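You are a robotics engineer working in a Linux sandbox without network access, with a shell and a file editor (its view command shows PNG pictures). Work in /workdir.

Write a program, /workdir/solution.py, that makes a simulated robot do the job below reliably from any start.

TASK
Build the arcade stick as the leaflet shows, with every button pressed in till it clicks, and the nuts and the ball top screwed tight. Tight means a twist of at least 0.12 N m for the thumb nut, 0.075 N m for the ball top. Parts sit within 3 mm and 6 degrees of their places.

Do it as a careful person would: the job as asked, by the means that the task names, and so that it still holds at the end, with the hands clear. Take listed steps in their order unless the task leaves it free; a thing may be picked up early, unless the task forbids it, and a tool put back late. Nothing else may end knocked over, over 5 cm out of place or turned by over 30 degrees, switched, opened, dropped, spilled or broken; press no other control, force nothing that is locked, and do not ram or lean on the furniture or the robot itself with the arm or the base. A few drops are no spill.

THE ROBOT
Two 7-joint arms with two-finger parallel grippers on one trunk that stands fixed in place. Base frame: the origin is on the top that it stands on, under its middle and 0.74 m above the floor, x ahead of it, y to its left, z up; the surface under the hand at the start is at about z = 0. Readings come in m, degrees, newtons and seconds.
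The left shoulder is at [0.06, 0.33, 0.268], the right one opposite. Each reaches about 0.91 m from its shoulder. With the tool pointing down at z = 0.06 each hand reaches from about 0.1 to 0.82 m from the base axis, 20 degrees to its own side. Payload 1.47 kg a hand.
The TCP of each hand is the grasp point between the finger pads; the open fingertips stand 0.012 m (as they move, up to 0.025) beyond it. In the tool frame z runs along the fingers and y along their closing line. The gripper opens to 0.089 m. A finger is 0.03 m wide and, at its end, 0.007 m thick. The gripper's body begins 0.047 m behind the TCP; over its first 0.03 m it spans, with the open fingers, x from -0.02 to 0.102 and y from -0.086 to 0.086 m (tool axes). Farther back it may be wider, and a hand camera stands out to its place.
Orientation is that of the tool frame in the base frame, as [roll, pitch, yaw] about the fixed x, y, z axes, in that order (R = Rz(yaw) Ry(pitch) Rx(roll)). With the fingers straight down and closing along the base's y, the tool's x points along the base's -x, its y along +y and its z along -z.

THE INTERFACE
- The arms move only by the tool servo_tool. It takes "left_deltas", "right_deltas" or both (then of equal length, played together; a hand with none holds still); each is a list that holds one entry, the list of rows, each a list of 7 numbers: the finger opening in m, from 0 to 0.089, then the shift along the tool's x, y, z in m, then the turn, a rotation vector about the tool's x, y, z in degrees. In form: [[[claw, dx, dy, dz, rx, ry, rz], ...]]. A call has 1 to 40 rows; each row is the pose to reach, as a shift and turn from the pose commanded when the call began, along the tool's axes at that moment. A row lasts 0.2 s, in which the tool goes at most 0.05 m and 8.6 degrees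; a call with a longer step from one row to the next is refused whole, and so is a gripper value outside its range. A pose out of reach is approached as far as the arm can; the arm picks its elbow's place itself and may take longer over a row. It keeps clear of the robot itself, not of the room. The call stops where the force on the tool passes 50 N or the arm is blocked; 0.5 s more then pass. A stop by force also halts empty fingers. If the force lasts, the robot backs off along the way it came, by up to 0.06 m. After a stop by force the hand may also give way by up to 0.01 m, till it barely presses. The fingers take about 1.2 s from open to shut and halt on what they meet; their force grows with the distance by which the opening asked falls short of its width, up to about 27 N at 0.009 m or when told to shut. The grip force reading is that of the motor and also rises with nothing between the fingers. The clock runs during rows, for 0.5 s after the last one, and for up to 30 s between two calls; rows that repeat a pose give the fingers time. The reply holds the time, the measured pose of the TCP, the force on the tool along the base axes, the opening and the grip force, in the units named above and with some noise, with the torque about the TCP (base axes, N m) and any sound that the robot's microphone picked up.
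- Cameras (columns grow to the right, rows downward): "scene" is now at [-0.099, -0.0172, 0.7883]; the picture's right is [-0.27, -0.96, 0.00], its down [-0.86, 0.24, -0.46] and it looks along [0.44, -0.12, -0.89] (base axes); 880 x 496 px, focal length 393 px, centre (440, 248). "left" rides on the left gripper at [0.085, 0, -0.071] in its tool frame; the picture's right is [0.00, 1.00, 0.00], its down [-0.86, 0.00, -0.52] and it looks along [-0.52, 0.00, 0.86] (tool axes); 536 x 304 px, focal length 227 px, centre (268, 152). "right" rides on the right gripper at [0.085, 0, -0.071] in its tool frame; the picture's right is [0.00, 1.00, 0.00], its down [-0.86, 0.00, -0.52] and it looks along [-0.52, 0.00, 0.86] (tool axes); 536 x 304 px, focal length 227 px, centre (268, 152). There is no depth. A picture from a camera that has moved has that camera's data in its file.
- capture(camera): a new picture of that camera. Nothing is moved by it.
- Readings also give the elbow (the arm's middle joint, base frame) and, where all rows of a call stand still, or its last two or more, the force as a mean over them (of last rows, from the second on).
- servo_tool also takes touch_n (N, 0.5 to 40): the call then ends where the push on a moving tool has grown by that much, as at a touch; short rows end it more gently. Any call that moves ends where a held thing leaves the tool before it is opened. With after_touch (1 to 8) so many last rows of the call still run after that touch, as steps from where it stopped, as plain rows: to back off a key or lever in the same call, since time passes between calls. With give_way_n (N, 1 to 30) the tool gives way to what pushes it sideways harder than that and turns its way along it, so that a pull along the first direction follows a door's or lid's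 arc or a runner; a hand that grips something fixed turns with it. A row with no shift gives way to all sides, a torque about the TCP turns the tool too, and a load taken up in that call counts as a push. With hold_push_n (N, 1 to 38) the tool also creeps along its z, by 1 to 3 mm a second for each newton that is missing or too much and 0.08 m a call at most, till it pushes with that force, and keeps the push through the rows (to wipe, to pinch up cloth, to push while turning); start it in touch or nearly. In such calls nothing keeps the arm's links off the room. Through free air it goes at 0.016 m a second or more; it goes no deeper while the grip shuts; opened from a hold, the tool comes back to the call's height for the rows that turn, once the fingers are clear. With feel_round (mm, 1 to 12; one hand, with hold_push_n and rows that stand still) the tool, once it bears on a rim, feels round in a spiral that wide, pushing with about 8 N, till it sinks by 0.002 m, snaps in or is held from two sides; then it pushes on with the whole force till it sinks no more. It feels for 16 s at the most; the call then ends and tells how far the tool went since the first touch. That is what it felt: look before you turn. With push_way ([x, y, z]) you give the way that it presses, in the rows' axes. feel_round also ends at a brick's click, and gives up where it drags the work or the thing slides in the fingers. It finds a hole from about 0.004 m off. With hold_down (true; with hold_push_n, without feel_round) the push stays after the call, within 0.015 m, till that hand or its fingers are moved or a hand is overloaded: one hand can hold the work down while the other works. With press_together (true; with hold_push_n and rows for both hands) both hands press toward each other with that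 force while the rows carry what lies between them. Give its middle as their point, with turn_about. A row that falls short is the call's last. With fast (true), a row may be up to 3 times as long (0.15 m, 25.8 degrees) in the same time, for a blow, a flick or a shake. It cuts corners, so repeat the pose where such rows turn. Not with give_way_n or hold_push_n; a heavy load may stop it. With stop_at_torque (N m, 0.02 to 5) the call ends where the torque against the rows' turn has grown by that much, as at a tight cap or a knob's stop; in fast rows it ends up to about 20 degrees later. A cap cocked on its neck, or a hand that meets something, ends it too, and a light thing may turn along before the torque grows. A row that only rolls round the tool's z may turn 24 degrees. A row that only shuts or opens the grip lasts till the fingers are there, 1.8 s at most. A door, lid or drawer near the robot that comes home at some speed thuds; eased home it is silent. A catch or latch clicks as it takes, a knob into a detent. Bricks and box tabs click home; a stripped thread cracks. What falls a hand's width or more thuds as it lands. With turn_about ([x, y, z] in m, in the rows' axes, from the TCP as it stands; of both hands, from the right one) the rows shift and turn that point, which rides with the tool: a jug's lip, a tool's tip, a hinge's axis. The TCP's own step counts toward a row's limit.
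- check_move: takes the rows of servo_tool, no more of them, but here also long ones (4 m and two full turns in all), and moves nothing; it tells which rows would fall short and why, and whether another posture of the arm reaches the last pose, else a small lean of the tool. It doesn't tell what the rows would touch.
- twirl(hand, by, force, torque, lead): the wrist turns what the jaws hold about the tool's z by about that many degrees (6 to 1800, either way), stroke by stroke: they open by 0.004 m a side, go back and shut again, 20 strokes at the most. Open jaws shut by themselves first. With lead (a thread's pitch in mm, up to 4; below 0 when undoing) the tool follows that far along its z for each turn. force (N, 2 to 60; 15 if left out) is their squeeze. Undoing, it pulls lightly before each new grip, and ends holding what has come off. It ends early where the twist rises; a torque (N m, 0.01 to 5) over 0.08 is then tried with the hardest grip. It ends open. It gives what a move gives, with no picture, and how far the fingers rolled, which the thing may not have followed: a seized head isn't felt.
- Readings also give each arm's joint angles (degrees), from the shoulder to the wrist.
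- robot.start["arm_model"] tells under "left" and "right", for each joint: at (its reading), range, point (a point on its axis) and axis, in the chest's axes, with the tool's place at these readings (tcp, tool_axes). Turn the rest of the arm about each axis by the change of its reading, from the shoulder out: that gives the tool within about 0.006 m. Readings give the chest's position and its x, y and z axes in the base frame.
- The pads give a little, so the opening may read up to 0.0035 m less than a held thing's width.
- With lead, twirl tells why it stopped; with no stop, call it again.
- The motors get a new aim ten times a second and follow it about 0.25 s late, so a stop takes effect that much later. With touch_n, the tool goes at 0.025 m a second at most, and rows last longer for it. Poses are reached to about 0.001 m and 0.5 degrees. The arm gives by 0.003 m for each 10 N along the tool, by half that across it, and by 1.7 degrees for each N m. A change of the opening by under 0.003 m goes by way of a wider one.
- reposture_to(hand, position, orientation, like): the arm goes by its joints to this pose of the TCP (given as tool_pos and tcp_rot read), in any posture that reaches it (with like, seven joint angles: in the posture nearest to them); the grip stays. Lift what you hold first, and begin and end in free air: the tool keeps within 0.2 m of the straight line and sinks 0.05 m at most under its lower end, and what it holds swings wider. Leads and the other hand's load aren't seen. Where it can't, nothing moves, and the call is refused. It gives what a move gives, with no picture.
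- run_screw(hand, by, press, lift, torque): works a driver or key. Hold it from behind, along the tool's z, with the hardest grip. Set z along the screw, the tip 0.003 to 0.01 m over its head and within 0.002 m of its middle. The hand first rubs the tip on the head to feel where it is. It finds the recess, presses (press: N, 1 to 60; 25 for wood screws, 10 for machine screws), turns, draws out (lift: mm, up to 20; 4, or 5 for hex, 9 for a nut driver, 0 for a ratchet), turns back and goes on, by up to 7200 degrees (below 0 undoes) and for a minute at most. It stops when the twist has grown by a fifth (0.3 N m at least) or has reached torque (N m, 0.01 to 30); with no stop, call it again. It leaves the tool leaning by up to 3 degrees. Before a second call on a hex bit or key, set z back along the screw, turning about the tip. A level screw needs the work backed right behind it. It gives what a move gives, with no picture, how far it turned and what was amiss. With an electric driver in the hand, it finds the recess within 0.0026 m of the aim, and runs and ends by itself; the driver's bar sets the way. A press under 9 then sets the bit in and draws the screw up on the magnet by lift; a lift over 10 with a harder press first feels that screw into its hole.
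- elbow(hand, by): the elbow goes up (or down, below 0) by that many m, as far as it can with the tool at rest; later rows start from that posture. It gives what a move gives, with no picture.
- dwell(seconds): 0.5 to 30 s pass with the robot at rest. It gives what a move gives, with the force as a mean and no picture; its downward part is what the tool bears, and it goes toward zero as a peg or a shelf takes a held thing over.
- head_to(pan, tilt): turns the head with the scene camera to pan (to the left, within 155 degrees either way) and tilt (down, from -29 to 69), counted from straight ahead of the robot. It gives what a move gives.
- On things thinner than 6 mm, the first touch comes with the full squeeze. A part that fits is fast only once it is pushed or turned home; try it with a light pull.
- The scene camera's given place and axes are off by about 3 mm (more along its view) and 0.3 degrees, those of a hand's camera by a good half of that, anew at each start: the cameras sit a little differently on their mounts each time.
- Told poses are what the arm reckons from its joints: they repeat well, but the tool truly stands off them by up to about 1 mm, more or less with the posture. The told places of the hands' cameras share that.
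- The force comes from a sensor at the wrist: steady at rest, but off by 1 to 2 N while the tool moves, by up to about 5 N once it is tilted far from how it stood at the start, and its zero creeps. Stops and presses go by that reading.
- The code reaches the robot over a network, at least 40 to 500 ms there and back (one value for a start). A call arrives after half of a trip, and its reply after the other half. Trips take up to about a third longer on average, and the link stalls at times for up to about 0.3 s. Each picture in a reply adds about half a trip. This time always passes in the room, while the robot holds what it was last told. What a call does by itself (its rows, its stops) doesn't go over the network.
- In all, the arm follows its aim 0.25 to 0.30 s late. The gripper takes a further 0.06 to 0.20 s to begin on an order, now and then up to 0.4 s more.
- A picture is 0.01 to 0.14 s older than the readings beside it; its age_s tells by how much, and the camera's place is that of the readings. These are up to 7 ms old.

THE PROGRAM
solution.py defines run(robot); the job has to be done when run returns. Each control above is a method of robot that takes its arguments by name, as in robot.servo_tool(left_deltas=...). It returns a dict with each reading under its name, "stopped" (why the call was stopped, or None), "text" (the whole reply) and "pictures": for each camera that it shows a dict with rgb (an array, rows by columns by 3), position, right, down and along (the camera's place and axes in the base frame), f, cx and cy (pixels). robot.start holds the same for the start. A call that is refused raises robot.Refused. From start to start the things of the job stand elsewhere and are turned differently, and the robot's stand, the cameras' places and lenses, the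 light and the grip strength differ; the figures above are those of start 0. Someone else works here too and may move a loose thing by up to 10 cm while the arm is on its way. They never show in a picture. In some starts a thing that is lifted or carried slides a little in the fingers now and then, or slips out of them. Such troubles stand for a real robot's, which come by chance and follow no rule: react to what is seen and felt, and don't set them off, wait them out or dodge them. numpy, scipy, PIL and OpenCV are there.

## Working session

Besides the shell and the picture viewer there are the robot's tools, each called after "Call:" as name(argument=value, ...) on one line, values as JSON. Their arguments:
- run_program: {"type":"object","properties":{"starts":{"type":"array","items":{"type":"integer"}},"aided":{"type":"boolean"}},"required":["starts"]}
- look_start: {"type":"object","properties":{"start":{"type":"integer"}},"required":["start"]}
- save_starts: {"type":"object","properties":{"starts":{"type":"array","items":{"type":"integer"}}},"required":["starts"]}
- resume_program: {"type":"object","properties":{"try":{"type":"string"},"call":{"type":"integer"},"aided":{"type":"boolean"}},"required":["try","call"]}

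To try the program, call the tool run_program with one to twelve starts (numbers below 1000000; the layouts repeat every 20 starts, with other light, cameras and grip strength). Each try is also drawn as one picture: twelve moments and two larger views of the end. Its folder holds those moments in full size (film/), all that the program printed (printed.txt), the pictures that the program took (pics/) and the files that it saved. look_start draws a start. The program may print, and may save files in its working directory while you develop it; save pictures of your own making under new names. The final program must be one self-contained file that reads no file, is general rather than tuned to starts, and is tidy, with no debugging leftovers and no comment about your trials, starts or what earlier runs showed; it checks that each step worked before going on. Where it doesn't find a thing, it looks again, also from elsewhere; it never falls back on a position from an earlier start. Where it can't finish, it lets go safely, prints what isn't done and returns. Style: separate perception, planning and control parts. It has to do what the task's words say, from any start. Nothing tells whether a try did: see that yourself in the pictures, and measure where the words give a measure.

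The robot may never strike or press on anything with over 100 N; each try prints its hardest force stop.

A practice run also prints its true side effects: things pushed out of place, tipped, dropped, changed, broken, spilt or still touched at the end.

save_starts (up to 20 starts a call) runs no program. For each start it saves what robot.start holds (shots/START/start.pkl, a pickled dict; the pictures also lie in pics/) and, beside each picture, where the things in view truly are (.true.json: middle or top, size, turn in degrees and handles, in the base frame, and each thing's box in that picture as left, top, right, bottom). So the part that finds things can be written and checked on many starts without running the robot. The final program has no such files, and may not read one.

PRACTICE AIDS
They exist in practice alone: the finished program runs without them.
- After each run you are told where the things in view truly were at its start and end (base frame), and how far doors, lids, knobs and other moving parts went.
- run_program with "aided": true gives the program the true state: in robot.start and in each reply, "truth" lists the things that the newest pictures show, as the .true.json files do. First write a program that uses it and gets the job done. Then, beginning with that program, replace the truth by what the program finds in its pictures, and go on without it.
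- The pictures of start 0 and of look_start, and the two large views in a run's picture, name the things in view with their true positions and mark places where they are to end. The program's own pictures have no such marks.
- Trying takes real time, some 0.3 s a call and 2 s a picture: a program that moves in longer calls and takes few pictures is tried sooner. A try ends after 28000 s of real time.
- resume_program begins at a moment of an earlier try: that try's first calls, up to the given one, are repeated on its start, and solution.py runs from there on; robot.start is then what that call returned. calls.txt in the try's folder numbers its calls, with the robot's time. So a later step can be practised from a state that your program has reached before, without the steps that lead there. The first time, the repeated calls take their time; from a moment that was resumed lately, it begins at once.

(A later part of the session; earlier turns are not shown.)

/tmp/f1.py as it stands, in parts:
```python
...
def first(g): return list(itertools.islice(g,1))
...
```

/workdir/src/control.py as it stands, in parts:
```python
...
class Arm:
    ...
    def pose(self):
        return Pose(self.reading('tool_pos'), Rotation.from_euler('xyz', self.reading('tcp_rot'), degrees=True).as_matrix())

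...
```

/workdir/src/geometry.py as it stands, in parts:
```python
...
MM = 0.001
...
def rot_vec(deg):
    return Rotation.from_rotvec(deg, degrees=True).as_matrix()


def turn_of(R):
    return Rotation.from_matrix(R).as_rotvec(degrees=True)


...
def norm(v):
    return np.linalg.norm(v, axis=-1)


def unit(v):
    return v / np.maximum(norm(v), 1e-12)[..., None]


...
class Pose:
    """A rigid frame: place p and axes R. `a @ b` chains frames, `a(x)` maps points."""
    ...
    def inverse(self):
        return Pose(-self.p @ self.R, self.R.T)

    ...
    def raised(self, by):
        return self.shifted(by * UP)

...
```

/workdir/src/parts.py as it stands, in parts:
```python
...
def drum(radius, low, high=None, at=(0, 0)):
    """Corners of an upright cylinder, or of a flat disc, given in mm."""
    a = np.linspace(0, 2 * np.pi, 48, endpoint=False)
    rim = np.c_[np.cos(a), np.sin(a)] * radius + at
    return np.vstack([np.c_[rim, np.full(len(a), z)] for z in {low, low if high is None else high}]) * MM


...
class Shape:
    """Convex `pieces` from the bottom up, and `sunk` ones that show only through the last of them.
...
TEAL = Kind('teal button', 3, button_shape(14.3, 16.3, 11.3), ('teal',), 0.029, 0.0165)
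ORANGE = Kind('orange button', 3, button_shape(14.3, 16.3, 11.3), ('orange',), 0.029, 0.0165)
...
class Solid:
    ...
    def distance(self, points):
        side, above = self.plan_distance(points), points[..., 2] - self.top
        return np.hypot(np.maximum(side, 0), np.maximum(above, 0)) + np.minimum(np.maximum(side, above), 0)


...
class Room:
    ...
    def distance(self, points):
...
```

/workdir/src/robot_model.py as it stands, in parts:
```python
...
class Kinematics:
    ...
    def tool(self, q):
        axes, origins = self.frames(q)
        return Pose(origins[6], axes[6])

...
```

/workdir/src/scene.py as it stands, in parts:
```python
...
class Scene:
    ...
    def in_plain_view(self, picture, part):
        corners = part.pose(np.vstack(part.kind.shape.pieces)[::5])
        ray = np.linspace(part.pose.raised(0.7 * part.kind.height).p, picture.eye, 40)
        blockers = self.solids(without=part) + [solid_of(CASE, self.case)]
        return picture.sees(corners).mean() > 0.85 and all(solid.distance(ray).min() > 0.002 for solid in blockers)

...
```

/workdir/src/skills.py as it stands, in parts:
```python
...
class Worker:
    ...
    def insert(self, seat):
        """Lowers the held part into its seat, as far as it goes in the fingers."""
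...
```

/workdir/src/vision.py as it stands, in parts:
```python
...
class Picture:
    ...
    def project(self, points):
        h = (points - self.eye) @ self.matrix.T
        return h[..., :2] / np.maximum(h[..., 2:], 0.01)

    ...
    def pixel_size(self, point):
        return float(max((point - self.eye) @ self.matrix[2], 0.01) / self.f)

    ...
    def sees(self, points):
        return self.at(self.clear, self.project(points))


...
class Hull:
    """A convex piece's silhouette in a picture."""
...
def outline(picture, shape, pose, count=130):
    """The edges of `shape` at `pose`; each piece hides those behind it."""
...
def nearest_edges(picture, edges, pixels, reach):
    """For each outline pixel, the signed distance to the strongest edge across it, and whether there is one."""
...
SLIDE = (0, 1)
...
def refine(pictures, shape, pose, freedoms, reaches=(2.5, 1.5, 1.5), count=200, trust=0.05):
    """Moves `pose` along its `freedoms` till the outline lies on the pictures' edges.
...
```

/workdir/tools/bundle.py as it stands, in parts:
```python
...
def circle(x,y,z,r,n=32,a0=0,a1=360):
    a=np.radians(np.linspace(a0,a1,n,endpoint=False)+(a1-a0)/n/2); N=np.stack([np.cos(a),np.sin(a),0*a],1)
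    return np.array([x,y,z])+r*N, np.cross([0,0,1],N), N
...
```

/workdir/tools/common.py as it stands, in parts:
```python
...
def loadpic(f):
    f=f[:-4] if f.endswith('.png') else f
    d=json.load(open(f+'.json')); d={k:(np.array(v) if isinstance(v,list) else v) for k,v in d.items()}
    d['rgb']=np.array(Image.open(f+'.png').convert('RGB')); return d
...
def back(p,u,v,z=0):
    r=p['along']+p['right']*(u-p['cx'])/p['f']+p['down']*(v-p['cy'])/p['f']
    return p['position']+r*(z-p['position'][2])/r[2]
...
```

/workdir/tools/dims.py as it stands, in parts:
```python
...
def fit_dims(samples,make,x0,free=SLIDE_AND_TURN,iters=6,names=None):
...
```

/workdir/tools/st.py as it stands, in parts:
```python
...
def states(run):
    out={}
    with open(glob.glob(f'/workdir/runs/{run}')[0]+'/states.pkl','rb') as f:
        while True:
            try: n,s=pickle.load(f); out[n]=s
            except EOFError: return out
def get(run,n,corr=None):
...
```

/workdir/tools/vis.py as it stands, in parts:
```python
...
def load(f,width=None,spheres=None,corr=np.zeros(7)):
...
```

View /workdir/runs/022_start40/film.png

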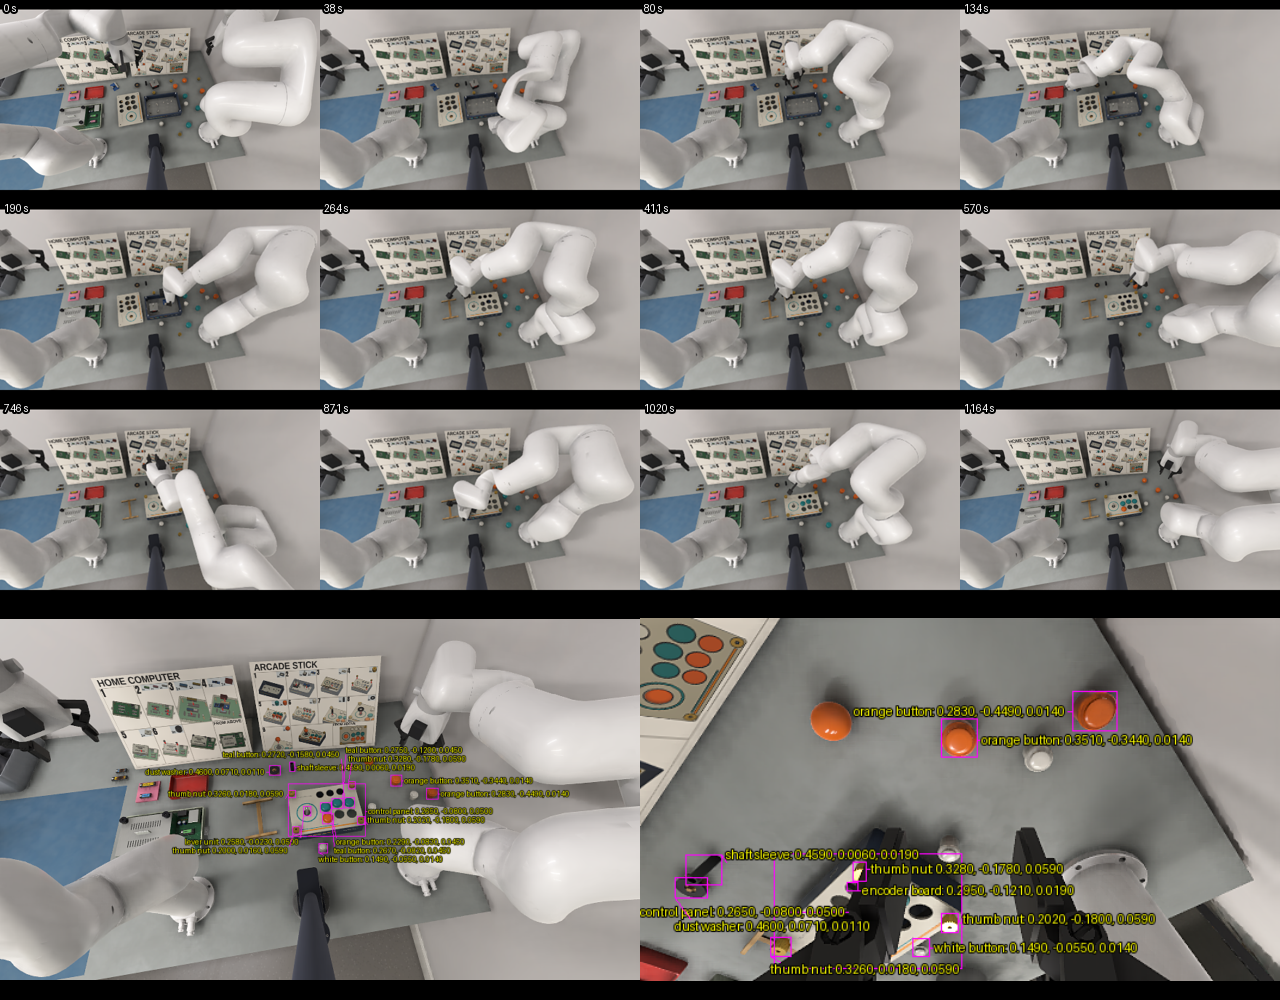

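```bash
cd /workdir && for s in 41 42; do echo == $s; sed -n '/STEP lever/,$p' runs/022_start$s/log.txt | sed 's/; the commanded pose.*"\]/]/' | cut -c1-200 | head -75; done
```

```text
== 41
STEP lever unit [-58  -6] 36 61.6
 approach lever unit [426.18 137.21   0.  ]  0.7
  picture 40 72.3 [426.2 137.3 141.8] [ 54.  28.  -2.  93.   1.  59. -51.]
   seen [426.71 137.04   0.  ] -0.7 0.6 1.0 TRUE [427, 138, 42] yaw -168.0 tilt 0 z [0.0, 0.083]
   grip 0.0519 [0.01 0.05 0.07]
 insert lever unit 1.5
  picture 47 83.6 [ 258.8 -123.4  177.1] [ 37. -34.   9. 156.   6.  58. -49.]
   held [-0.6  -0.32 -0.  ] [ 258.33 -123.8   129.9 ] 0.3 0.67 0.77 TRUE [259, -123, 171] yaw -180.0 tilt 0 z [0.13, 0.213]
   case [ 264.64 -179.72] -89.9 0.76 0.58
     # 49 servo_tool 88.2 ["stopped in row 5 (right hand): the force on the tool changed by as much as was asked] [ 0.  -0.8 -1.2]
   left 10.7 [-0.2 -0.2] TRUE [259, -120, 60] yaw -180.0 tilt 0 z [0.019, 0.102]
     # 50 servo_tool 106.4 ['the right tool went since the first touch: [-0.0004, -0.0026, -0.0015]'] [ 3.5  2.3 11. ]
   left -1.7 [-0.6 -3.4] TRUE [258, -124, 50] yaw -180.0 tilt 0 z [0.008, 0.091]
  picture 54 111.0 [ 255.  -128.9  170.3] [ 37. -36.   9. 158.   6.  57. -50.]
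   case [ 264.48 -180.77] -89.93 0.75 0.81
   sits lever unit [-0.35 -1.61] 0.65 1.0
STEP encoder board [40 30] 54 111.0
 approach encoder board [ 431.21 -200.59    0.  ]  0.9
  picture 58 116.3 [ 431.2 -200.9  120.8] [ 40.  -6. -21. 142.  -3.  43. -40.]
   seen [ 431.29 -200.37    0.  ] -0.1 0.83 1.0 TRUE [432, -200, 6] yaw 61.0 tilt 0 z [0.0, 0.011]
   grip 0.0285 [-0.1   0.06  0.02]
 approach encoder board [ 431.29 -200.37    0.  ]  0.4
  picture 67 128.9 [ 431.5 -200.3  120.6] [ 27.  -5.  -8. 142.  -1.  43. -42.]
   not there
 approach encoder board [ 385.06 -156.53    0.  ]  0.6
  picture 71 133.9 [ 384.9 -156.8  120.7] [ 40. -10. -12. 147.  -3.  43.   0.]
   seen [ 384.74 -156.97    0.  ] 0.0 0.8 1.0 TRUE [385, -157, 6] yaw 30.0 tilt 0 z [0.0, 0.011]
   grip 0.0402 [ 0.1  -0.1  -0.28]
 insert encoder board 8.1
  picture 78 146.4 [ 295.  -221.1  154.8] [ 20. -39.   4. 163.   4.  56. 112.]
   held [ 0.59  0.49 -0.  ] [ 294.41 -221.29  129.8 ] -89.8 0.57 0.81 TRUE [295, -221, 135] yaw -90.0 tilt 0 z [0.13, 0.141]
   case [ 264.59 -181.8 ] -90.14 0.64 0.7
     # 80 servo_tool 151.1 ["stopped in row 5 (right hand): the force on the tool changed by as much as was asked] [-0.2 -0.1  0.6]
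   left -0.2 [0.26 0.13] TRUE [295, -222, 19] yaw -90.0 tilt 0 z [0.013, 0.024]
  picture 84 155.3 [ 294.  -222.   154.6] [ 19. -40.   6. 163.   5.  56. 111.]
   case [ 264.36 -182.22] -90.08 0.67 0.81
   sits encoder board [-0.25 -0.14] 0.66 1.0
STEP panel (0, 0) 84 155.3
 approach panel [196.01  62.57  12.  ]  3.0
  picture 88 165.0 [198.4  71.2 130.4] [  38.   13.   16.  124.   37.   68. -136.]
   seen [195.63  62.58  12.  ] -0.1 0.91 0.68 TRUE [196, 63, 14] yaw -19.0 tilt 0 z [0.012, 0.015]
   grip 0.0601 [0.46 0.28 0.51]
  picture 95 176.1 [ 383.7 -180.8  153.6] [   2.  -12.    1.  149.   51.   59. -128.]
   case [ 264.73 -182.08] -90.04 0.55 0.34
 insert panel 5.5
  picture 98 180.1 [ 274.  -181.   153.7] [   9.  -40.   -6.  170.   45.   60. -120.]
   held [-0.55 -0.37 -0.5 ] [ 264.7  -182.38  130.3 ] -89.8 0.83 0.5 TRUE [265, -182, 132] yaw -90.0 tilt 0 z [0.13, 0.134]
     # 100 servo_tool 184.7 ["stopped in row 6 (right hand): the force on the tool changed by as much as was asked] [-0.5 -0.1 -2. ]
   left 0.5 [-0.08  0.33] TRUE [265, -182, 50] yaw -90.0 tilt 0 z [0.048, 0.052]
  picture 104 189.3 [ 274.5 -181.5  152.6] [  10.  -40.   -7.  171.   44.   60. -119.]
   case [ 264.66 -182.15] -89.97 0.88 0.64
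STEP thumb nut [-98  63] 104 189.3
 approach thumb nut [ 123.71 -188.7     0.  ]  10.5
  picture 112 201.3 [ 123.7 -188.7  123.9] [ 141.  -46.  -48.  163.  141.  -59. -129.]
   seen [ 123.68 -188.67    0.  ] 0.0 0.87 1.0 TRUE [124, -189, 8] yaw 146.0 tilt 0 z [0.0, 0.016]
   grip 0.0183 [ 0.01 -0.23  0.  ]
   refused [ 110.  -38.  -30.  158.  109.  -31. -118.] [  82.  -31.  -14.  154.   74.   -4. -106.]
 insert thumb nut 5.7
  picture 123 218.8 [328.1 -84.2 157.9] [ 23. -16.  19. 145.   7.  50. -83.]
   held [ 1.58 -0.44  0.  ] [326.66 -82.84 129.8 ] 44.9 0.91 0.56 TRUE [327, -83, 138] yaw -174.0 tilt 1 z [0.13, 0.146]
   case [ 264.93 -182.33] -89.97 0.78 0.89
     # 125 servo_tool 222.4 ["stopped in row 4 (right hand): the force on the tool changed by as much as was asked] [ 0.2 -0.2 -0.1]
   left 6.0 [0.01 0.12] TRUE [328, -84, 70] yaw -174.0 tilt 1 z [0.062, 0.078]
     # 126 servo_tool 229.4 ['the right tool went since the first touch: [-0.0012, 0.001, -0.0004]', 'stopped in row 2 (right hand): it sank and bears again, or is held from two sides; the commanded p
   left -0.9 [-0.79  1.72] TRUE [327, -83, 64] yaw -173.0 tilt 0 z [0.056, 0.072]
     # 138 servo_tool 255.5 ['stopped in row 3 (right hand): the torque grew by the amount asked; the commanded pose is now the measured one'] [0.1 0.  0. ]
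   strokes 4 -51 3.900000000000001 TRUE [327, -83, 63] yaw 58.0 tilt 0 z [0.055, 0.071]
     # 140 twirl 263.7 ['fingers rolled: 60.0', 'strokes: 1'] [-0.2 -0.2  0. ]
     # 143 twirl 273.9 ['fingers rolled: 60.0', 'strokes: 1'] [-0.2 -0.3  0.1]
TROUBLE the thumb nut did not get tight 144
 approach thumb nut [ 456.45 -346.1     0.  ]  0.6
  picture 149 282.1 [ 456.1 -346.   123.1] [  2.  -5.  -5. 141.  -1.  44. -62.]
   seen [ 456.66 -346.15    0.  ] 0.0 0.85 1.0 TRUE [457, -346, 8] yaw -113.0 tilt 0 z [0.0, 0.016]
   grip 0.0195 [-0.    0.16  0.2 ]
 insert thumb nut 3.2
== 42
STEP lever unit [-58  -6] 34 55.3
 approach lever unit [ 418.33 -245.58    0.  ]  1.1
  picture 38 66.8 [ 418.  -245.7  141.6] [ 34. -13. -21. 145.  -6.  47.  18.]
   seen [ 417.55 -246.32    0.  ] 0.4 0.58 1.0 TRUE [419, -246, 42] yaw -180.0 tilt 0 z [0.0, 0.083]
   grip 0.0519 [-0.58  0.1  -0.33]
 insert lever unit 5.3
  picture 45 78.3 [ 258.2 -322.7  176.9] [ 46. -73. -37. 166. -35.  85. -52.]
   held [-0.15 -0.55  0.  ] [ 257.7 -322.6  129.9] 89.7 0.68 0.76 TRUE [258, -321, 171] yaw -90.0 tilt 0 z [0.13, 0.213]
   case [ 264.14 -380.17] -90.11 0.77 0.58
     # 47 servo_tool 82.4 ["stopped in row 5 (right hand): the force on the tool changed by as much as was asked] [ 0.1  0.2 -1.8]
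   left 9.7 [ 0.01 -0.57] TRUE [259, -321, 59] yaw -90.0 tilt 0 z [0.018, 0.101]
     # 48 servo_tool 88.9 ['the right tool went since the first touch: [-0.001, -0.0012, 0.0002]', 'stopped in row 2 (right hand): it sank and bears again, or is held from two sides; the commanded pos
   left 0.4 [ 0.01 -1.97] TRUE [259, -323, 50] yaw -90.0 tilt 0 z [0.008, 0.091]
  picture 52 92.9 [ 259.1 -323.6  176.7] [ 45. -73. -37. 166. -35.  84. -53.]
   case [ 264.12 -380.19] -90.07 0.68 0.83
   sits lever unit [ 0.15 -1.13] 0.69 1.0
STEP encoder board [40 30] 52 92.9
 approach encoder board [ 477.19 -355.17    0.  ]  1.7
  picture 56 98.3 [ 477.2 -354.9  120.5] [-15.  -1.  12. 137.   0.  44. -61.]
   seen [ 477.55 -355.      0.  ] -0.2 0.79 1.0 TRUE [478, -355, 6] yaw 58.0 tilt 0 z [0.0, 0.011]
   grip 0.0402 [-0.24 -0.03  0.02]
 insert encoder board 7.6
  picture 63 110.4 [ 294.4 -420.   155.7] [-29. -42.   8. 164.   6.  58.  64.]
   held [ 1.16  0.62 -0.  ] [ 293.73 -421.51  130.2 ] -90.3 0.53 0.82 TRUE [294, -421, 136] yaw -90.0 tilt 0 z [0.13, 0.141]
   case [ 264.5  -380.77] -90.22 0.53 0.71
     # 65 servo_tool 114.9 ["stopped in row 5 (right hand): the force on the tool changed by as much as was asked] [0.1 0.3 0.3]
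   left 0.2 [ 0.37 -0.39] TRUE [295, -421, 19] yaw -90.0 tilt 0 z [0.013, 0.024]
  picture 69 119.4 [ 294.6 -419.   155.6] [-29. -42.   8. 164.   6.  58.  64.]
   case [ 264.72 -380.99] -90.21 0.53 0.82
   sits encoder board [ 0.18 -0.05] 0.63 1.0
STEP panel (0, 0) 69 119.4
 approach panel [ 224.73 -147.01   12.  ]  4.0
  picture 74 128.6 [ 223.7 -138.   130.1] [ -58.   30.   94.  140.   -6.   79. -139.]
   seen [ 224.18 -146.14   12.  ] 0.1 0.89 0.67 TRUE [224, -145, 14] yaw 2.0 tilt 0 z [0.012, 0.015]
   grip 0.0597 [0.12 0.07 0.31]
   refused [ -58.   28.   94.  140.   -4.   79. -140.] [ -57.   -3.   50.  122.   11.   73. -153.]
  picture 83 142.0 [ 383.4 -380.9  153.6] [ -32.   -2.    2.  136.   33.   77. -144.]
   case [ 264.45 -380.83] -90.14 0.52 0.34
 insert panel 6.3
  picture 86 145.0 [ 272.8 -380.1  153.5] [ -16.  -21.  -25.  154.   20.   78. -144.]
   held [-0.55 -0.57 -0.49] [ 263.72 -381.55  130.01] -89.9 0.84 0.5 TRUE [264, -381, 131] yaw -90.0 tilt 0 z [0.13, 0.133]
     # 88 servo_tool 149.3 ["stopped in row 6 (right hand): the force on the tool changed by as much as was asked] [ 0.8  0.  -2.6]
   left 0.0 [0.35 0.32] TRUE [265, -380, 50] yaw -90.0 tilt 0 z [0.048, 0.051]
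  picture 92 153.3 [ 273.6 -379.6  153.4] [ -16.  -22.  -26.  154.   20.   78. -144.]
   case [ 264.69 -380.79] -89.89 0.88 0.63
STEP thumb nut [-98  63] 92 153.3
 approach thumb nut [ 421.01 -488.21    0.  ]  1.0
  picture 96 158.4 [ 421.2 -488.6  123.5] [ -20.   -5.   -3.  141.   -0.   44. -143.]
   seen [ 421.62 -488.47    0.  ] 0.0 0.9 1.0 TRUE [422, -488, 8] yaw -49.0 tilt 0 z [0.0, 0.016]
   grip 0.0195 [-0.33  0.48 -0.5 ]
 insert thumb nut 3.3
  picture 103 172.4 [ 328.  -283.9  157.9] [  2. -37.   8. 161.   6.  55.  80.]
   held [ 0.75  0.5  -0.  ] [ 327.5  -283.81  129.9 ] 165.3 0.79 0.59 TRUE [328, -284, 138] yaw 117.0 tilt 0 z [0.13, 0.146]
   case [ 264.66 -380.3 ] -89.91 0.86 0.49
     # 105 servo_tool 176.1 ["stopped in row 4 (right hand): the force on the tool changed by as much as was asked] [-0.4  0.4  0.6]
   left -0.4 [0.02 0.12] TRUE [328, -282, 64] yaw 118.0 tilt 0 z [0.056, 0.072]
     # 141 servo_tool 258.1 ['stopped in row 7 (right hand): the torque grew by the amount asked; the commanded pose is now the measured one'] [ 0.3 -0.2 -0.2]
   strokes 12 37 1.0000000000000009 TRUE [328, -282, 60] yaw 61.0 tilt 0 z [0.052, 0.068]
     # 143 twirl 267.0 ['fingers rolled: 60.0', 'strokes: 1'] [ 0.   0.  -0.2]
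     # 146 twirl 276.9 ['fingers rolled: 60.0', 'strokes: 1'] [ 0.   0.  -0.1]
TROUBLE the thumb nut did not get tight 147
 approach thumb nut [ 462.49 -461.34    0.  ]  1.1
  picture 152 285.7 [ 462.6 -461.2  124. ] [ -4.   0. -14. 136.  -0.  44. 102.]
   seen [ 462.31 -461.05    0.  ] 0.0 0.72 1.0 TRUE [463, -461, 8] yaw 11.0 tilt 0 z [0.0, 0.016]
   grip 0.0199 [-0.1   0.09 -0.1 ]
 insert thumb nut 2.0
  picture 159 296.1 [ 327.5 -281.9  157.6] [  7. -36.   3. 161.   2.  55.  84.]
   held [-0.96  0.58 -0.  ] [ 326.76 -280.95  129.7 ] 44.9 0.79 0.62 TRUE [327, -281, 138] yaw 55.0 tilt 1 z [0.13, 0.146]
   case [ 264.6 -380.2] -89.84 0.85 0.47
     # 161 servo_tool 299.2 ["stopped in row 3 (right hand): the force on the tool changed by as much as was asked] [-0.3  0.1  0.5]
   left 10.8 [-0.34 -0.35] TRUE [327, -283, 75] yaw 55.0 tilt 0 z [0.067, 0.084]
     # 162 servo_tool 316.4 ['the right tool went since the first touch: [0.0012, 0.0, -0.0025]'] [-2.  -0.2  6.8]
     # 163 servo_tool 317.5 ["stopped in row 2 (right hand): the force on the tool changed by as much as was asked] [-0.9 -0.7  1.8]
   left 8.2 [ 0.56 -0.35] TRUE [328, -283, 75] yaw 40.0 tilt 0 z [0.067, 0.083]
     # 164 servo_tool 334.6 ['the right tool went since the first touch: [-0.0003, 0.0007, 0.0001]'] [ 2.9 -1.8  8.5]
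```

```bash
cd /workdir && sed -n '/calibration/,$p' runs/022_start43/log.txt | sed 's/; the commanded pose.*"\]/]/' | cut -c1-200 | head -70
```

```text
calibration [-0.23 -0.01 -3.23  0.1  -0.04 -0.02 -0.12] [ 196.2  -105.67   12.  ] -25.56738056315563 0.9198114250113657 0.9046822742474916
room -0.7922891128598858 [[-0.7380000000000069, -0.29950000000001586, 0.5300000000000005], [-0.16800000000001902, 0.23299999999997278, 0.5300000000000005]] case [ 264.96 -380.51    0.  ] -89.999718095
   lever unit 1 [(392, -188, np.float64(0.83))]
   encoder board 1 [(475, -485, np.float64(1.0))]
   thumb nut 4 [(406, -414, np.float64(1.05)), (384, -466, np.float64(1.08)), (326, -602, np.float64(1.05)), (17, -507, np.float64(0.97))]
   teal button 3 [(495, -599, np.float64(1.04)), (267, -610, np.float64(1.02)), (211, -750, np.float64(0.82))]
   orange button 3 [(379, -706, np.float64(1.05)), (285, -546, np.float64(1.01)), (99, -469, np.float64(0.99))]
   white button 3 [(384, -290, np.float64(1.07)), (447, -720, np.float64(1.16)), (43, -711, np.float64(0.95))]
   shaft sleeve 1 [(231, -705, np.float64(0.88))]
   dust washer 1 [(474, -208, np.float64(1.28))]
   ball top 1 [(419, -560, np.float64(0.95))]
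STEP lever unit [-58  -6] 34 53.9
 approach lever unit [ 391.88 -188.32    0.  ]  1.4
  picture 38 64.4 [ 392.3 -188.2  142.2] [ 26. -14.  -3. 147.  -1.  47. 109.]
   seen [ 392.35 -188.06    0.  ] 0.1 0.62 1.0 TRUE [393, -189, 42] yaw 95.0 tilt 0 z [0.0, 0.083]
   grip 0.052 [0.37 0.09 0.17]
 insert lever unit 6.1
  picture 45 76.3 [ 259.2 -323.   176.9] [ 48. -74. -38. 166. -37.  86. -51.]
   held [-0.98 -0.52 -0.  ] [ 258.63 -324.01  130.  ] -179.0 0.66 0.76 TRUE [259, -323, 171] yaw -90.0 tilt 0 z [0.13, 0.213]
   case [ 264.78 -380.14] -89.92 0.75 0.57
     # 47 servo_tool 80.2 ["stopped in row 5 (right hand): the force on the tool changed by as much as was asked] [-0.2 -0.2 -1.6]
   left 11.0 [-0.2  -0.48] TRUE [259, -321, 61] yaw -91.0 tilt 0 z [0.019, 0.102]
     # 48 servo_tool 98.6 ['the right tool went since the first touch: [-0.0017, -0.0006, -0.0002]'] [-2.4  2.3  3.5]
   left -0.4 [-1.1  -1.78] TRUE [258, -322, 50] yaw -91.0 tilt 0 z [0.008, 0.091]
  picture 52 102.8 [ 257.2 -323.2  175.9] [ 45. -73. -36. 166. -35.  84. -52.]
   case [ 264.27 -380.  ] -89.51 0.74 0.82
   sits lever unit [-0.31 -1.12] 0.59 1.0
STEP encoder board [40 30] 52 102.8
 approach encoder board [ 475.36 -484.54    0.  ]  2.2
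  picture 56 108.1 [ 475.9 -484.6  120.4] [  0.   4. -21. 132.   2.  45.  12.]
   seen [ 476.18 -484.55    0.  ] 0.1 0.81 1.0 TRUE [476, -484, 6] yaw 146.0 tilt 0 z [0.0, 0.011]
   grip 0.04 [0.07 0.39 0.22]
 insert encoder board 9.4
  picture 63 119.1 [ 294.4 -420.1  155.8] [ -14.  -42.   -7.  164.   -6.   58. -107.]
   held [ 1.66 -0.06 -0.  ] [ 294.43 -417.84  130.  ] -90.1 0.41 0.8 TRUE [294, -420, 130] yaw -90.0 tilt 0 z [0.125, 0.136]
   case [ 263.9  -379.95] -89.57 0.74 0.45
     # 65 servo_tool 122.6 ["stopped in row 3 (right hand): the force on the tool changed by as much as was asked] [-0.6  0.2  0.7]
   left 13.3 [-0.1  -0.02] TRUE [294, -422, 27] yaw -89.0 tilt 0 z [0.021, 0.032]
     # 66 servo_tool 126.3 ['the right tool went since the first touch: [-0.0004, 0.0021, -0.008]', 'stopped in row 2 (right hand): it sank and bears again, or is held from two sides; the commanded po
     # 67 servo_tool 127.4 ["stopped in row 2 (right hand): the force on the tool changed by as much as was asked] [-0.5  0.1  0.6]
   left 5.4 [0.5  1.58] TRUE [294, -421, 19] yaw -89.0 tilt 0 z [0.013, 0.024]
     # 68 servo_tool 131.9 ['the right tool went since the first touch: [0.0, 0.0017, 0.0002]', 'stopped in row 2 (right hand): it sank and bears again, or is held from two sides; the commanded pose i
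     # 69 servo_tool 132.9 ["stopped in row 2 (right hand): the force on the tool changed by as much as was asked] [-0.4  0.   0.9]
  picture 72 135.7 [ 294.2 -418.8  155.4] [ -12.  -43.   -8.  165.   -7.   57. -106.]
   held [-0.06  0.15  0.  ] [ 294.54 -416.78  129.58] -90.0 0.42 0.8 TRUE [294, -419, 130] yaw -89.0 tilt 1 z [0.124, 0.136]
   case [ 263.98 -379.85] -89.47 0.74 0.45
     # 74 servo_tool 139.1 ["stopped in row 3 (right hand): the force on the tool changed by as much as was asked] [-0.6  0.2  0.8]
   left 12.9 [-0.23 -0.3 ] TRUE [295, -422, 27] yaw -89.0 tilt 0 z [0.021, 0.032]
     # 75 servo_tool 142.9 ['the right tool went since the first touch: [-0.0005, 0.0019, -0.008]', 'stopped in row 2 (right hand): it sank and bears again, or is held from two sides; the commanded po
     # 76 servo_tool 144.0 ["stopped in row 2 (right hand): the force on the tool changed by as much as was asked] [-0.3  0.1  0.7]
   left 4.8 [0.27 1.3 ] TRUE [295, -420, 19] yaw -89.0 tilt 0 z [0.013, 0.024]
     # 77 servo_tool 161.2 ['the right tool went since the first touch: [-0.0022, 0.0003, -0.0001]'] [ 5.2 13.4  6.5]
     # 78 servo_tool 162.2 ["stopped in row 2 (right hand): the force on the tool changed by as much as was asked] [-0.1  1.   0.1]
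  picture 81 165.0 [ 292.3 -419.9  155.3] [ -10.  -43.  -11.  165.   -9.   58. -104.]
   held [-0.5   0.15  0.  ] [ 292.76 -418.33  129.49] -90.1 0.46 0.79 TRUE [292, -420, 130] yaw -90.0 tilt 0 z [0.125, 0.136]
   case [ 263.23 -379.74] -89.73 0.76 0.44
     # 83 servo_tool 168.5 ["stopped in row 3 (right hand): the force on the tool changed by as much as was asked] [-0.5  0.2  0.7]
   left 12.5 [-0.37 -0.23] TRUE [293, -421, 27] yaw -89.0 tilt 0 z [0.021, 0.032]
     # 84 servo_tool 172.1 ['the right tool went since the first touch: [-0.001, 0.0021, -0.008]', 'stopped in row 2 (right hand): it sank and bears again, or is held from two sides; the commanded pos
     # 85 servo_tool 173.2 ["stopped in row 2 (right hand): the force on the tool changed by as much as was asked] [-0.6  0.2  0.2]
   left 4.3 [0.13 1.37] TRUE [293, -420, 19] yaw -90.0 tilt 0 z [0.013, 0.024]
     # 86 servo_tool 190.2 ['the right tool went since the first touch: [-0.0026, -0.0008, -0.0001]'] [ 4.2 11.5  9.3]
     # 87 servo_tool 191.3 ["stopped in row 2 (right hand): the force on the tool changed by as much as was asked] [ 0.5  0.5 -0.2]
TROUBLE the encoder board does not go in 88
 insert encoder board 8.4
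  picture 92 195.9 [ 293.  -421.6  155.9] [  -8.  -42.  -13.  164.  -11.   58. -103.]
   held [ 0.11 -0.22  0.  ] [ 293.   -419.78  130.09] -89.6 0.43 0.8 TRUE [293, -421, 131] yaw -89.0 tilt 1 z [0.125, 0.137]
   case [ 262.25 -379.77] -89.99 0.75 0.44
     # 94 servo_tool 199.4 ["stopped in row 3 (right hand): the force on the tool changed by as much as was asked] [-0.5  0.1 -0.7]
   left 11.7 [0.35 0.24] TRUE [292, -421, 26] yaw -90.0 tilt 1 z [0.02, 0.032]
```

```bash
cd /workdir && ls -l --time-style=full-iso runs/022_start40/pics | awk '{print $7,$9}' | grep png | sed -n '1p;5p;10p;20p;30p;40p;50p'; ls -l --time-style=full-iso runs/022_start4*/log.txt runs/022_start4*/film.png| awk '{print $7,$9}'; sed -n 130,150p runs/022_start40/calls.txt | cut -c1-150; nproc; cat shots/0/pics/*right*.true.json 2>/dev/null | head -c 700
```

```text
00:00:00.000000000 000_left.png
00:00:00.000000000 011_right.png
00:00:00.000000000 033_right.png
00:00:00.000000000 100_right.png
00:00:00.000000000 222_right.png
00:00:00.000000000 438_right.png
00:00:00.000000000 541_right.png
00:00:00.000000000 runs/022_start40/film.png
21:00:56.759407965 runs/022_start40/log.txt
00:00:00.000000000 runs/022_start41/film.png
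20:51:23.315383778 runs/022_start41/log.txt
00:00:00.000000000 runs/022_start42/film.png
20:55:21.871393840 runs/022_start42/log.txt
00:00:00.000000000 runs/022_start43/film.png
20:39:19.111683058 runs/022_start43/log.txt
130 258.8 s capture
131 261.8 s servo_tool
132 263.6 s servo_tool
133 281.2 s servo_tool
134 282.6 s servo_tool
135 290.0 s servo_tool
136 292.5 s servo_tool
137 294.7 s servo_tool
138 297.1 s servo_tool
139 300.2 s servo_tool
140 301.8 s servo_tool
141 304.2 s servo_tool
142 307.2 s servo_tool
143 309.4 s servo_tool
144 311.8 s servo_tool
145 314.6 s servo_tool
146 316.4 s servo_tool
147 319.2 s servo_tool
148 322.0 s servo_tool
149 324.3 s servo_tool
150 326.8 s servo_tool
2
{"time_s": 0.0, "things": [{"name": "encoder board", "centre": [0.477, 0.232, 0.006], "size": [0.066, 0.04, 0.011], "yaw": 29.0, "tilt": 0, "foot_top_z": [0.0, 0.011], "box": [531, 119, 536, 149]}, {"name": "lever unit", "centre": [0.443, -0.051, 0.042], "size": [0.052, 0.052, 0.083], "yaw": 17.0, "tilt": 0, "foot_top_z": [0.0, 0.083], "box": [373, 94, 419, 138]}, {"name": "control panel", "centre": [0.283, 0.132, 0.014], "size": [0.22, 0.15, 0.003], "yaw": 3.0, "tilt": 0, "foot_top_z": [0.012, 0.015], "box": [477, 0, 536, 87]}, {"name": "shaft sleeve", "centre": [0.459, 0.006, 0.019], "size": [0.014, 0.014, 0.038], "yaw": 106.0, "tilt": 0, "foot_top_z": [0.0, 0.038], "box": [416, 117, 439, 
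```

```bash
cd /workdir && cat tools/vis.py && cat > /tmp/a1.py <<'E'
import sys; sys.path.insert(0,'/workdir/tools')
from st import *
def crop(p,centre,half=50,scale=5,shape=None,pose=None):
    rgb=loadpic(p.file)['rgb']; c=p.project(centre).round().astype(int)
    pad=cv2.copyMakeBorder(np.ascontiguousarray(rgb),200,200,200,200,cv2.BORDER_CONSTANT)
    im=cv2.resize(pad[c[1]+200-half:c[1]+200+half,c[0]+200-half:c[0]+200+half],None,fx=scale,fy=scale,interpolation=cv2.INTER_CUBIC)
    im=np.clip(255*(im/255.)**0.7,0,255).astype(np.uint8)
    if shape is not None:
        e=outline(p,shape,pose,150)
        for u in p.project(pose(e.points)): cv2.circle(im,tuple(((u-c+half+0.5)*scale).astype(int)),1,(0,255,0),-1)
    return im
if __name__=='__main__':
    ims=[]
    for n in (384,391,486,493):
        p=get('022_start40',n)
        if p.load: kind=p.load.kind; pose=p.tool@p.load.in_hand
        else:
            part=min(p.scene.loose,key=lambda a:norm(a.pose.p[:2]-p.tool.p[:2])); kind=part.kind; pose=refine([p],kind.shape,part.pose,SLIDE).pose
        h=45 if p.load else 22
        ims.append(np.vstack([cv2.resize(crop(p,pose.raised(.015).p,h,8,s,pose),(400,400)) for s in (None,kind.shape)]))
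    cv2.imwrite('/workdir/view/m.png',np.hstack(ims)[...,::-1])
E
python3 /tmp/a1.py && cp /tmp/a1.py tools/crop.py
```

```text
import sys; sys.path.insert(0,'/workdir/tools'); sys.path.insert(0,'/workdir/src')
from common import loadpic, save
from vision import *
import glob,json,time
np.set_printoptions(precision=4,suppress=True,linewidth=170)
def load(f,width=None,spheres=None,corr=np.zeros(7)):
    s=loadpic(f); fingers=()
    if width is not None:
        cam=Pose(s['position'],np.column_stack([s['right'],s['down'],s['along']])); tool=cam@CAMERA_IN_TOOL.inverse()
        fingers=[tool(p) for p in finger_pieces(width)]
    base=np.vstack([HEAD_POLE[:12]]+[sphere_chain((60,y,20),(60,y,260),52) for y in (330,-330)]+[np.array([[0.06,y,0.0,0.066]]) for y in (.33,-.33)])
    p=Picture(s,corr,base if spheres is None else spheres,fingers); p.name=f
    if width is not None: p.tool=tool
    return p
def draw(p,items,k=2,crop=None,mask=True):
    im=np.clip(p.rgb*1.15,0,255); 
    if mask: im[~p.clear]=im[~p.clear]*0.6+[50,0,50]
    im=cv2.resize(im.astype('u1'),None,fx=k,fy=k,interpolation=cv2.INTER_CUBIC); al=[]
    for kind,pose,label in items:
        e=outline(p,kind.shape,pose,200); uv=p.project(pose(e.points)); al.append(uv)
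        off,ok=nearest_edges(p,e,uv,1.5)
        for a,o in zip(uv,ok): cv2.circle(im,tuple(np.round(((np.clip(a,-2000,2000)+.5)*k-.5)*16).astype(int)),12,(0,255,0) if o else (255,0,0),-1,cv2.LINE_AA,4)
        if label: cv2.putText(im,label,tuple(((np.clip(uv.min(0),0,2000))*k).astype(int)),0,0.4,(255,255,0))
    if crop:
        uv=np.vstack(al); c=((uv.min(0)+uv.max(0))/2*k); im=cv2.getRectSubPix(im,(crop,crop),tuple(map(float,c)))
    return im
```

View /workdir/view/m.png

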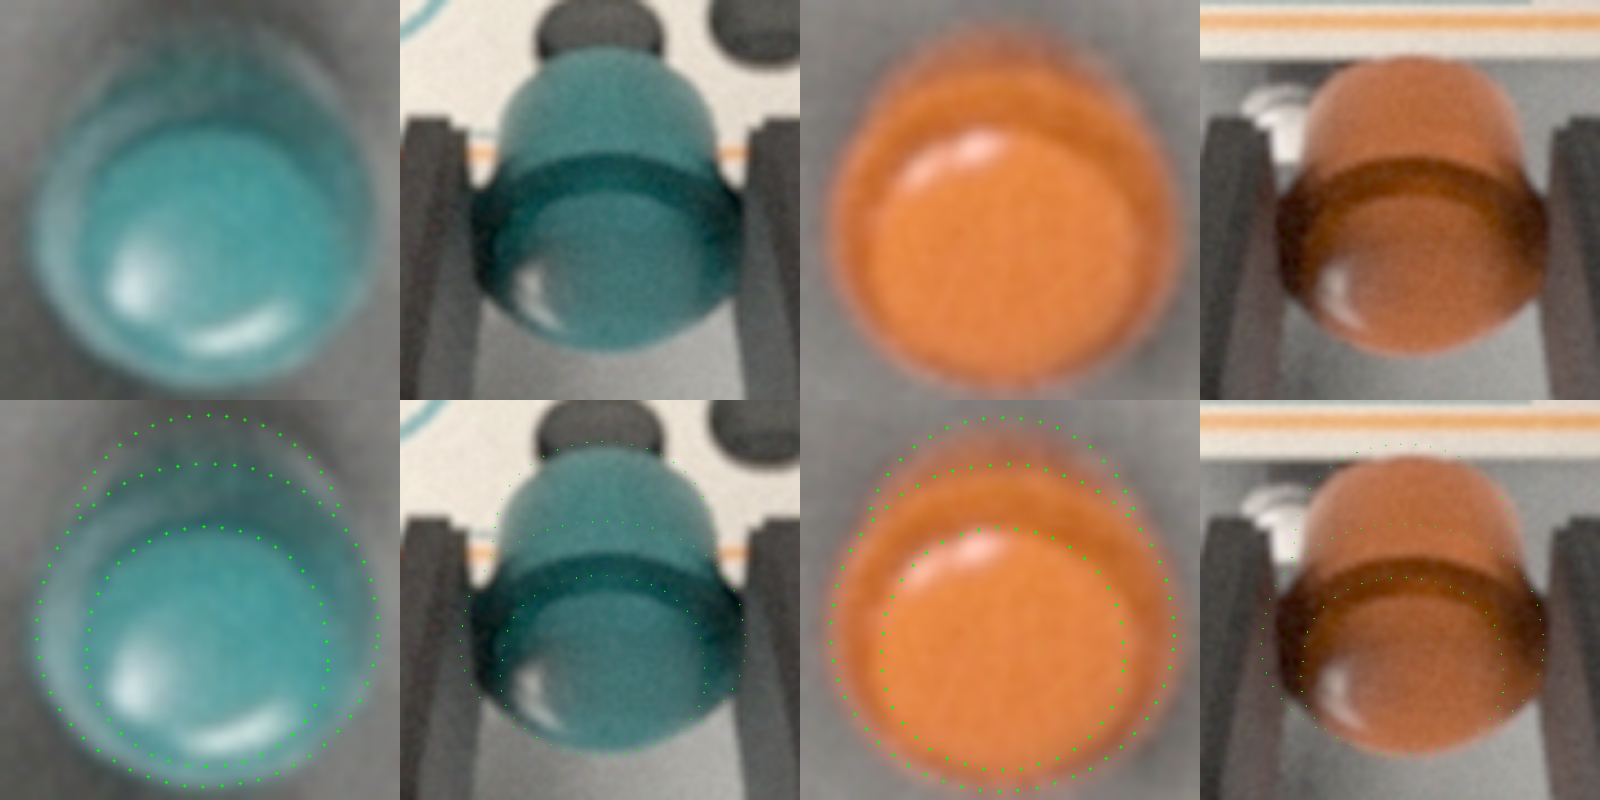

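```bash
cd /workdir && cat >> tools/dims.py <<'E'

import functools
@functools.lru_cache(None)
def allpics(run): return [get(run,n) for n in sorted(states(run))]
def samples_of(kinds,runs,near=0.0013,skip=()):
    out=[]
    for run in runs:
        for p in allpics(run):
            if (run,p.n) in skip or p.scene.case is None: continue
            if p.load and p.load.kind in kinds and abs(p.tool.R[2,2])>.99: out.append((p,p.tool@p.load.in_hand,'hand'))
            elif not p.load:
                for part in p.scene.loose:
                    if part.kind in kinds and p.pixel_size(part.pose.p)<near and p.scene.in_plain_view(p,part):
                        f=refine([p],part.kind.shape,part.pose,SLIDE)
                        if f.quality>.4: out.append((p,f.pose,'table'))
    return out
E
cat > /tmp/a2.py <<'E'
import sys; sys.path.insert(0,'/workdir/tools')
from dims import *
from crop import crop
R=['022_start40','022_start41','022_start42','022_start43']
S=samples_of((TEAL,ORANGE),R,0.0012); print(len(S),sum(s[2]=='hand' for s in S))
hand=[s for s in S if s[2]=='hand']; tab=[s for s in S if s[2]!='hand'][::2][:40]
def make(x): return Shape([np.vstack([drum(x[0],0),drum(x[1],x[2],20.4)]),drum(x[3],x[4]),np.vstack([drum(x[5],x[6],x[7]),drum(x[5]*.7,x[7]+1.2)])])
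x,poses=fit_dims([s[:2] for s in hand*3+tab],make,[12.8,14.6,3,16.3,23.3,12,24,27],SLIDE,iters=7)
for s,po in zip(hand,poses): print((s[0].tool.inverse()@po).p/MM,s[0].load.in_hand.p/MM)
ims=[cv2.resize(crop(s[0],po.raised(.015).p,45 if s[2]=='hand' else 22,8,make(x),po),(400,400)) for s,po in list(zip(hand*3+tab,poses))[len(hand)*3-3:][:8]]
cv2.imwrite('/workdir/view/m.png',np.vstack([np.hstack(ims[:4]),np.hstack(ims[4:])])[...,::-1])
E
sed -i 's/1,(0,255,0),-1)/2,(0,255,0),-1)/' tools/crop.py; time python3 /tmp/a2.py
```

```text
37 5
[12.8 14.6  3.  16.3 23.3 12.  24.  27. ] q [0.43 0.44 0.52 0.59]
[14.06 14.7   6.06 15.6  22.66 13.03 25.7  26.37] q [0.49 0.56 0.59 0.7 ]
  -> [14.03 14.74  7.51 15.61 22.78 13.12 26.49 25.75] sd [0.07 0.05 0.78 0.03 0.12 0.04 0.13 0.12]
[-1.78  0.68 40.1 ] [-0.04  0.14 40.1 ]
[-2.28 -0.05 40.2 ] [ 0.04  0.2  40.2 ]
[-1.98 -0.22 40.1 ] [-0.23 -0.22 40.1 ]
[-2.97  0.13 40.8 ] [-0.91 -0.81 40.8 ]
[-1.59  0.58 40.2 ] [-0.02  0.78 40.2 ]
real	0m18.069s
user	0m15.204s
sys	0m1.493s
```

View /workdir/view/m.png

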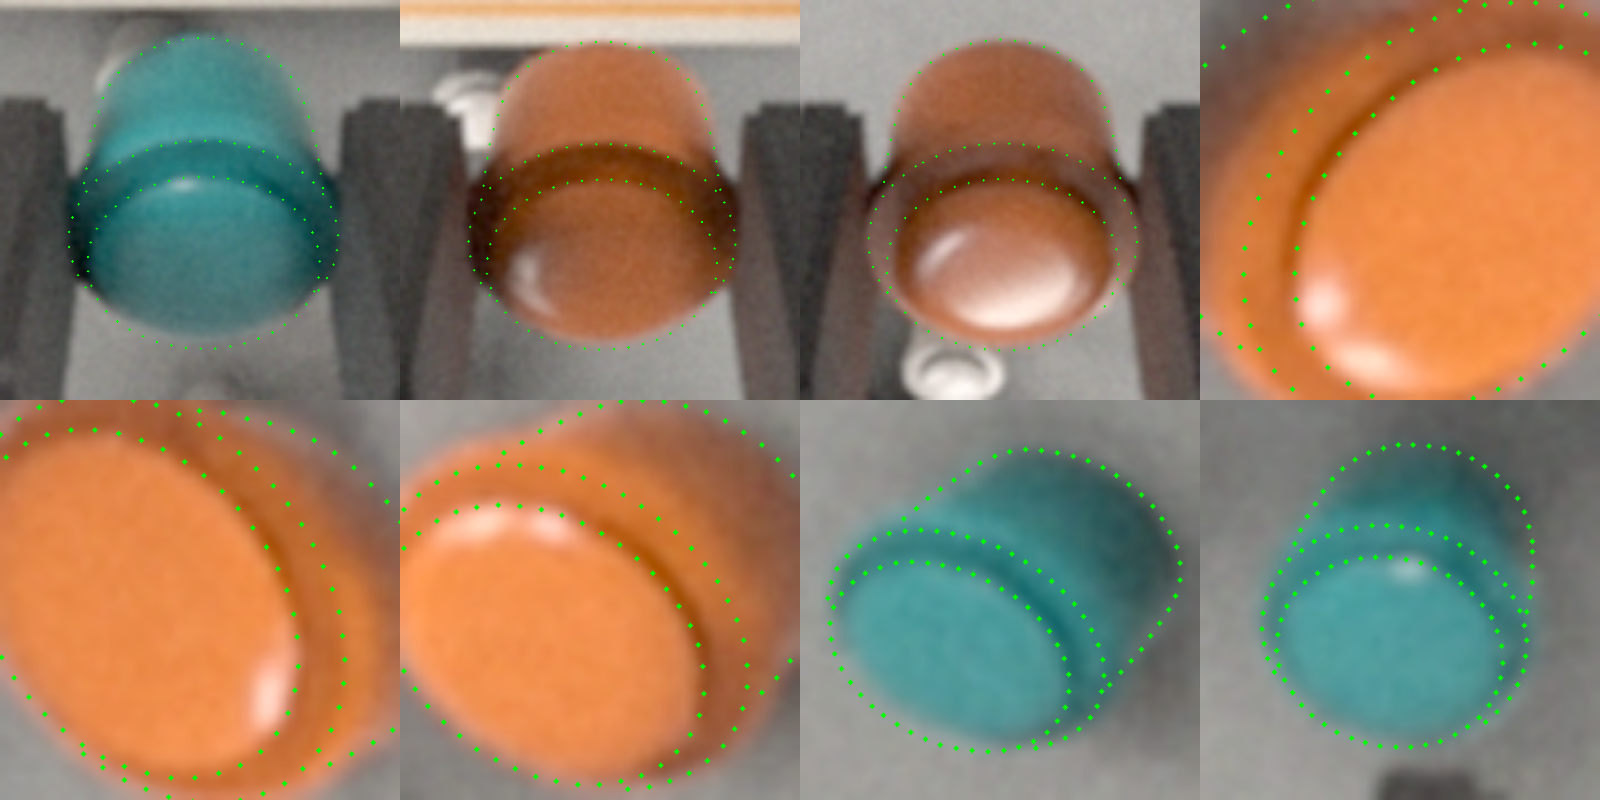

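```bash
cd /workdir && cat >> tools/dims.py <<'E'
def true_pose(p,kind,pose):
    T=[t for t in p.reply.get('truth') or [] if t['name'].endswith(kind.name.split()[-1])]
    if not T: return None
    t=min(T,key=lambda t:norm(np.array(t['centre'][:2])-pose.p[:2]))
    if norm(np.array(t['centre'][:2])-pose.p[:2])>.006 or abs(t['foot_top_z'][0]-pose.p[2])>.0016: return None
    return Pose([*t['centre'][:2],pose.p[2]],pose.R)
def fit_prior(samples,make,x0,free=SLIDE,iters=6,sigma=0.7,reach=2.5,pixel=1.5,xs=2.0):
    """poses are tied to their first values"""
    x=np.array(x0,float); first=[s[1] for s in samples]; poses=list(first)
    for it in range(iters):
        H=np.eye(len(x))/xs**2; g=-(x-x0)/xs**2; Q=[]; back=[]
        for k,s in enumerate(samples):
            p=s[0]; sh=make(x); pose=poses[k]
            e=outline(p,sh,pose,200); uv=p.project(pose(e.points)); r=reach*(2 if it<2 and s[2]=='hand' else 1); off,ok=nearest_edges(p,e,uv,r); vis=p.sees(pose(e.points)); ok&=vis
            Q.append((np.exp(-.5*(off/.8)**2)*ok).sum()/max(vis.sum(),1))
            def dist(shape,ps): return np.array([Hull(p,piece,ps).distance(uv) for piece in (*shape.pieces,*shape.sunk)])
            d0=dist(sh,pose); own=np.abs(d0).argmin(0); ar=np.arange(len(uv))
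            Jx=np.column_stack([-(dist(make(x+0.1*a),pose)-d0)[own,ar]/0.1 for a in np.eye(len(x))])[ok]
            Jp=np.column_stack([-(dist(sh,Pose(pose.p+np.eye(6)[a][:3]*1e-4,rot_vec(np.eye(6)[a][3:]*.1)@pose.R))-d0)[own,ar]/0.1 for a in free])[ok]
            w=1/(1+(off[ok]/(r/2))**2)/pixel**2/8
            dep=np.r_[(pose.p-first[k].p)/MM,turn_of(pose.R@first[k].R.T)][list(free)]
            A=np.linalg.inv(Jp.T*w@Jp+np.eye(len(free))/sigma**2); B=Jx.T*w@Jp; gp=Jp.T*w@off[ok]-dep/sigma**2
            H+=Jx.T*w@Jx-B@A@B.T; g+=Jx.T*w@off[ok]-B@A@gp; back.append((A,B,gp))
        dx=np.linalg.solve(H,g); x+=dx
        for k,(A,B,gp) in enumerate(back):
            c=np.zeros(6); c[list(free)]=A@(gp-B.T@dx); poses[k]=Pose(poses[k].p+c[:3]*MM,rot_vec(c[3:])@poses[k].R)
        if it in (0,iters-1): print(x,'q',np.round(np.percentile(Q,[0,25,50,100]),2))
    print('  sd',np.sqrt(np.diag(np.linalg.inv(H)))); return x,poses
def with_truth(S,kind):
    out=[(p,true_pose(p,kind,po),w) for p,po,w in S]; return [s for s in out if s[1] is not None]
def report(S,poses,shape,free=SLIDE):
    for w in ('hand','table'):
        E=[];Q=[]
        for s in S:
            if s[2]==w:
                f=refine([s[0]],shape,s[1],free,(4,2.5,1.5,1.5),count=300); d=(f.pose.p-s[1].p)[:2]; a=unit((s[1].p-s[0].eye)[:2]); E.append([d@a/MM,(a[0]*d[1]-a[1]*d[0])/MM]); Q.append(f.quality)
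        if E: print(w,len(E),'radial,side mean',np.mean(E,0),'sd',np.std(E,0),'q',np.percentile(Q,[0,25,50,100]))
E
cat > /tmp/a2.py <<'E'
import sys; sys.path.insert(0,'/workdir/tools')
from dims import *
from crop import crop
R=['022_start40','022_start41','022_start42','022_start43']
S=with_truth(samples_of((TEAL,ORANGE),R,0.0014),TEAL); print(len(S),sum(s[2]=='hand' for s in S))
hand=[s for s in S if s[2]=='hand']; tab=[s for s in S if s[2]!='hand'][:50]
def make(x): return Shape([np.vstack([drum(x[0],0),drum(x[1],x[2],20.4)]),drum(x[3],x[4]),np.vstack([drum(x[5],x[6]),drum(x[7],x[8])])])
report(S,None,TEAL.shape)
x,poses=fit_prior(hand*2+tab,make,[12.5,14.6,3,16.,23.3,12.5,25.5,9,28],SLIDE,iters=7)
report(S,None,make(x))
ims=[cv2.resize(crop(s[0],po.raised(.015).p,int(.028/s[0].pixel_size(po.p))+3,8,make(x),po),(400,400)) for s,po in list(zip(hand*2+tab,poses))[len(hand)*2-3:][::1][:8]]
cv2.imwrite('/workdir/view/m.png',np.vstack([np.hstack(ims[:4]),np.hstack(ims[4:])])[...,::-1])
E
time python3 /tmp/a2.py
```

```text
49 5
hand 5 radial,side mean [ 0.47 -0.14] sd [0.4  0.89] q [0.39 0.41 0.42 0.5 ]
table 44 radial,side mean [ 0.41 -0.13] sd [0.77 0.55] q [0.44 0.53 0.56 0.71]
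[12.52 14.26  2.68 15.88 23.37 12.35 26.71  9.24 28.04] q [0.23 0.42 0.47 0.65]
[12.66 14.07  2.75 15.49 24.11 12.48 27.14  9.   28.  ] q [0.39 0.54 0.58 0.75]
  sd [0.22 0.15 0.64 0.09 0.19 0.09 0.15 2.   2.  ]
hand 5 radial,side mean [ 0.25 -0.03] sd [0.27 0.82] q [0.63 0.63 0.65 0.76]
table 44 radial,side mean [-0.02 -0.18] sd [0.51 0.47] q [0.48 0.62 0.68 0.79]
real	0m17.304s
user	0m15.798s
sys	0m1.233s
```

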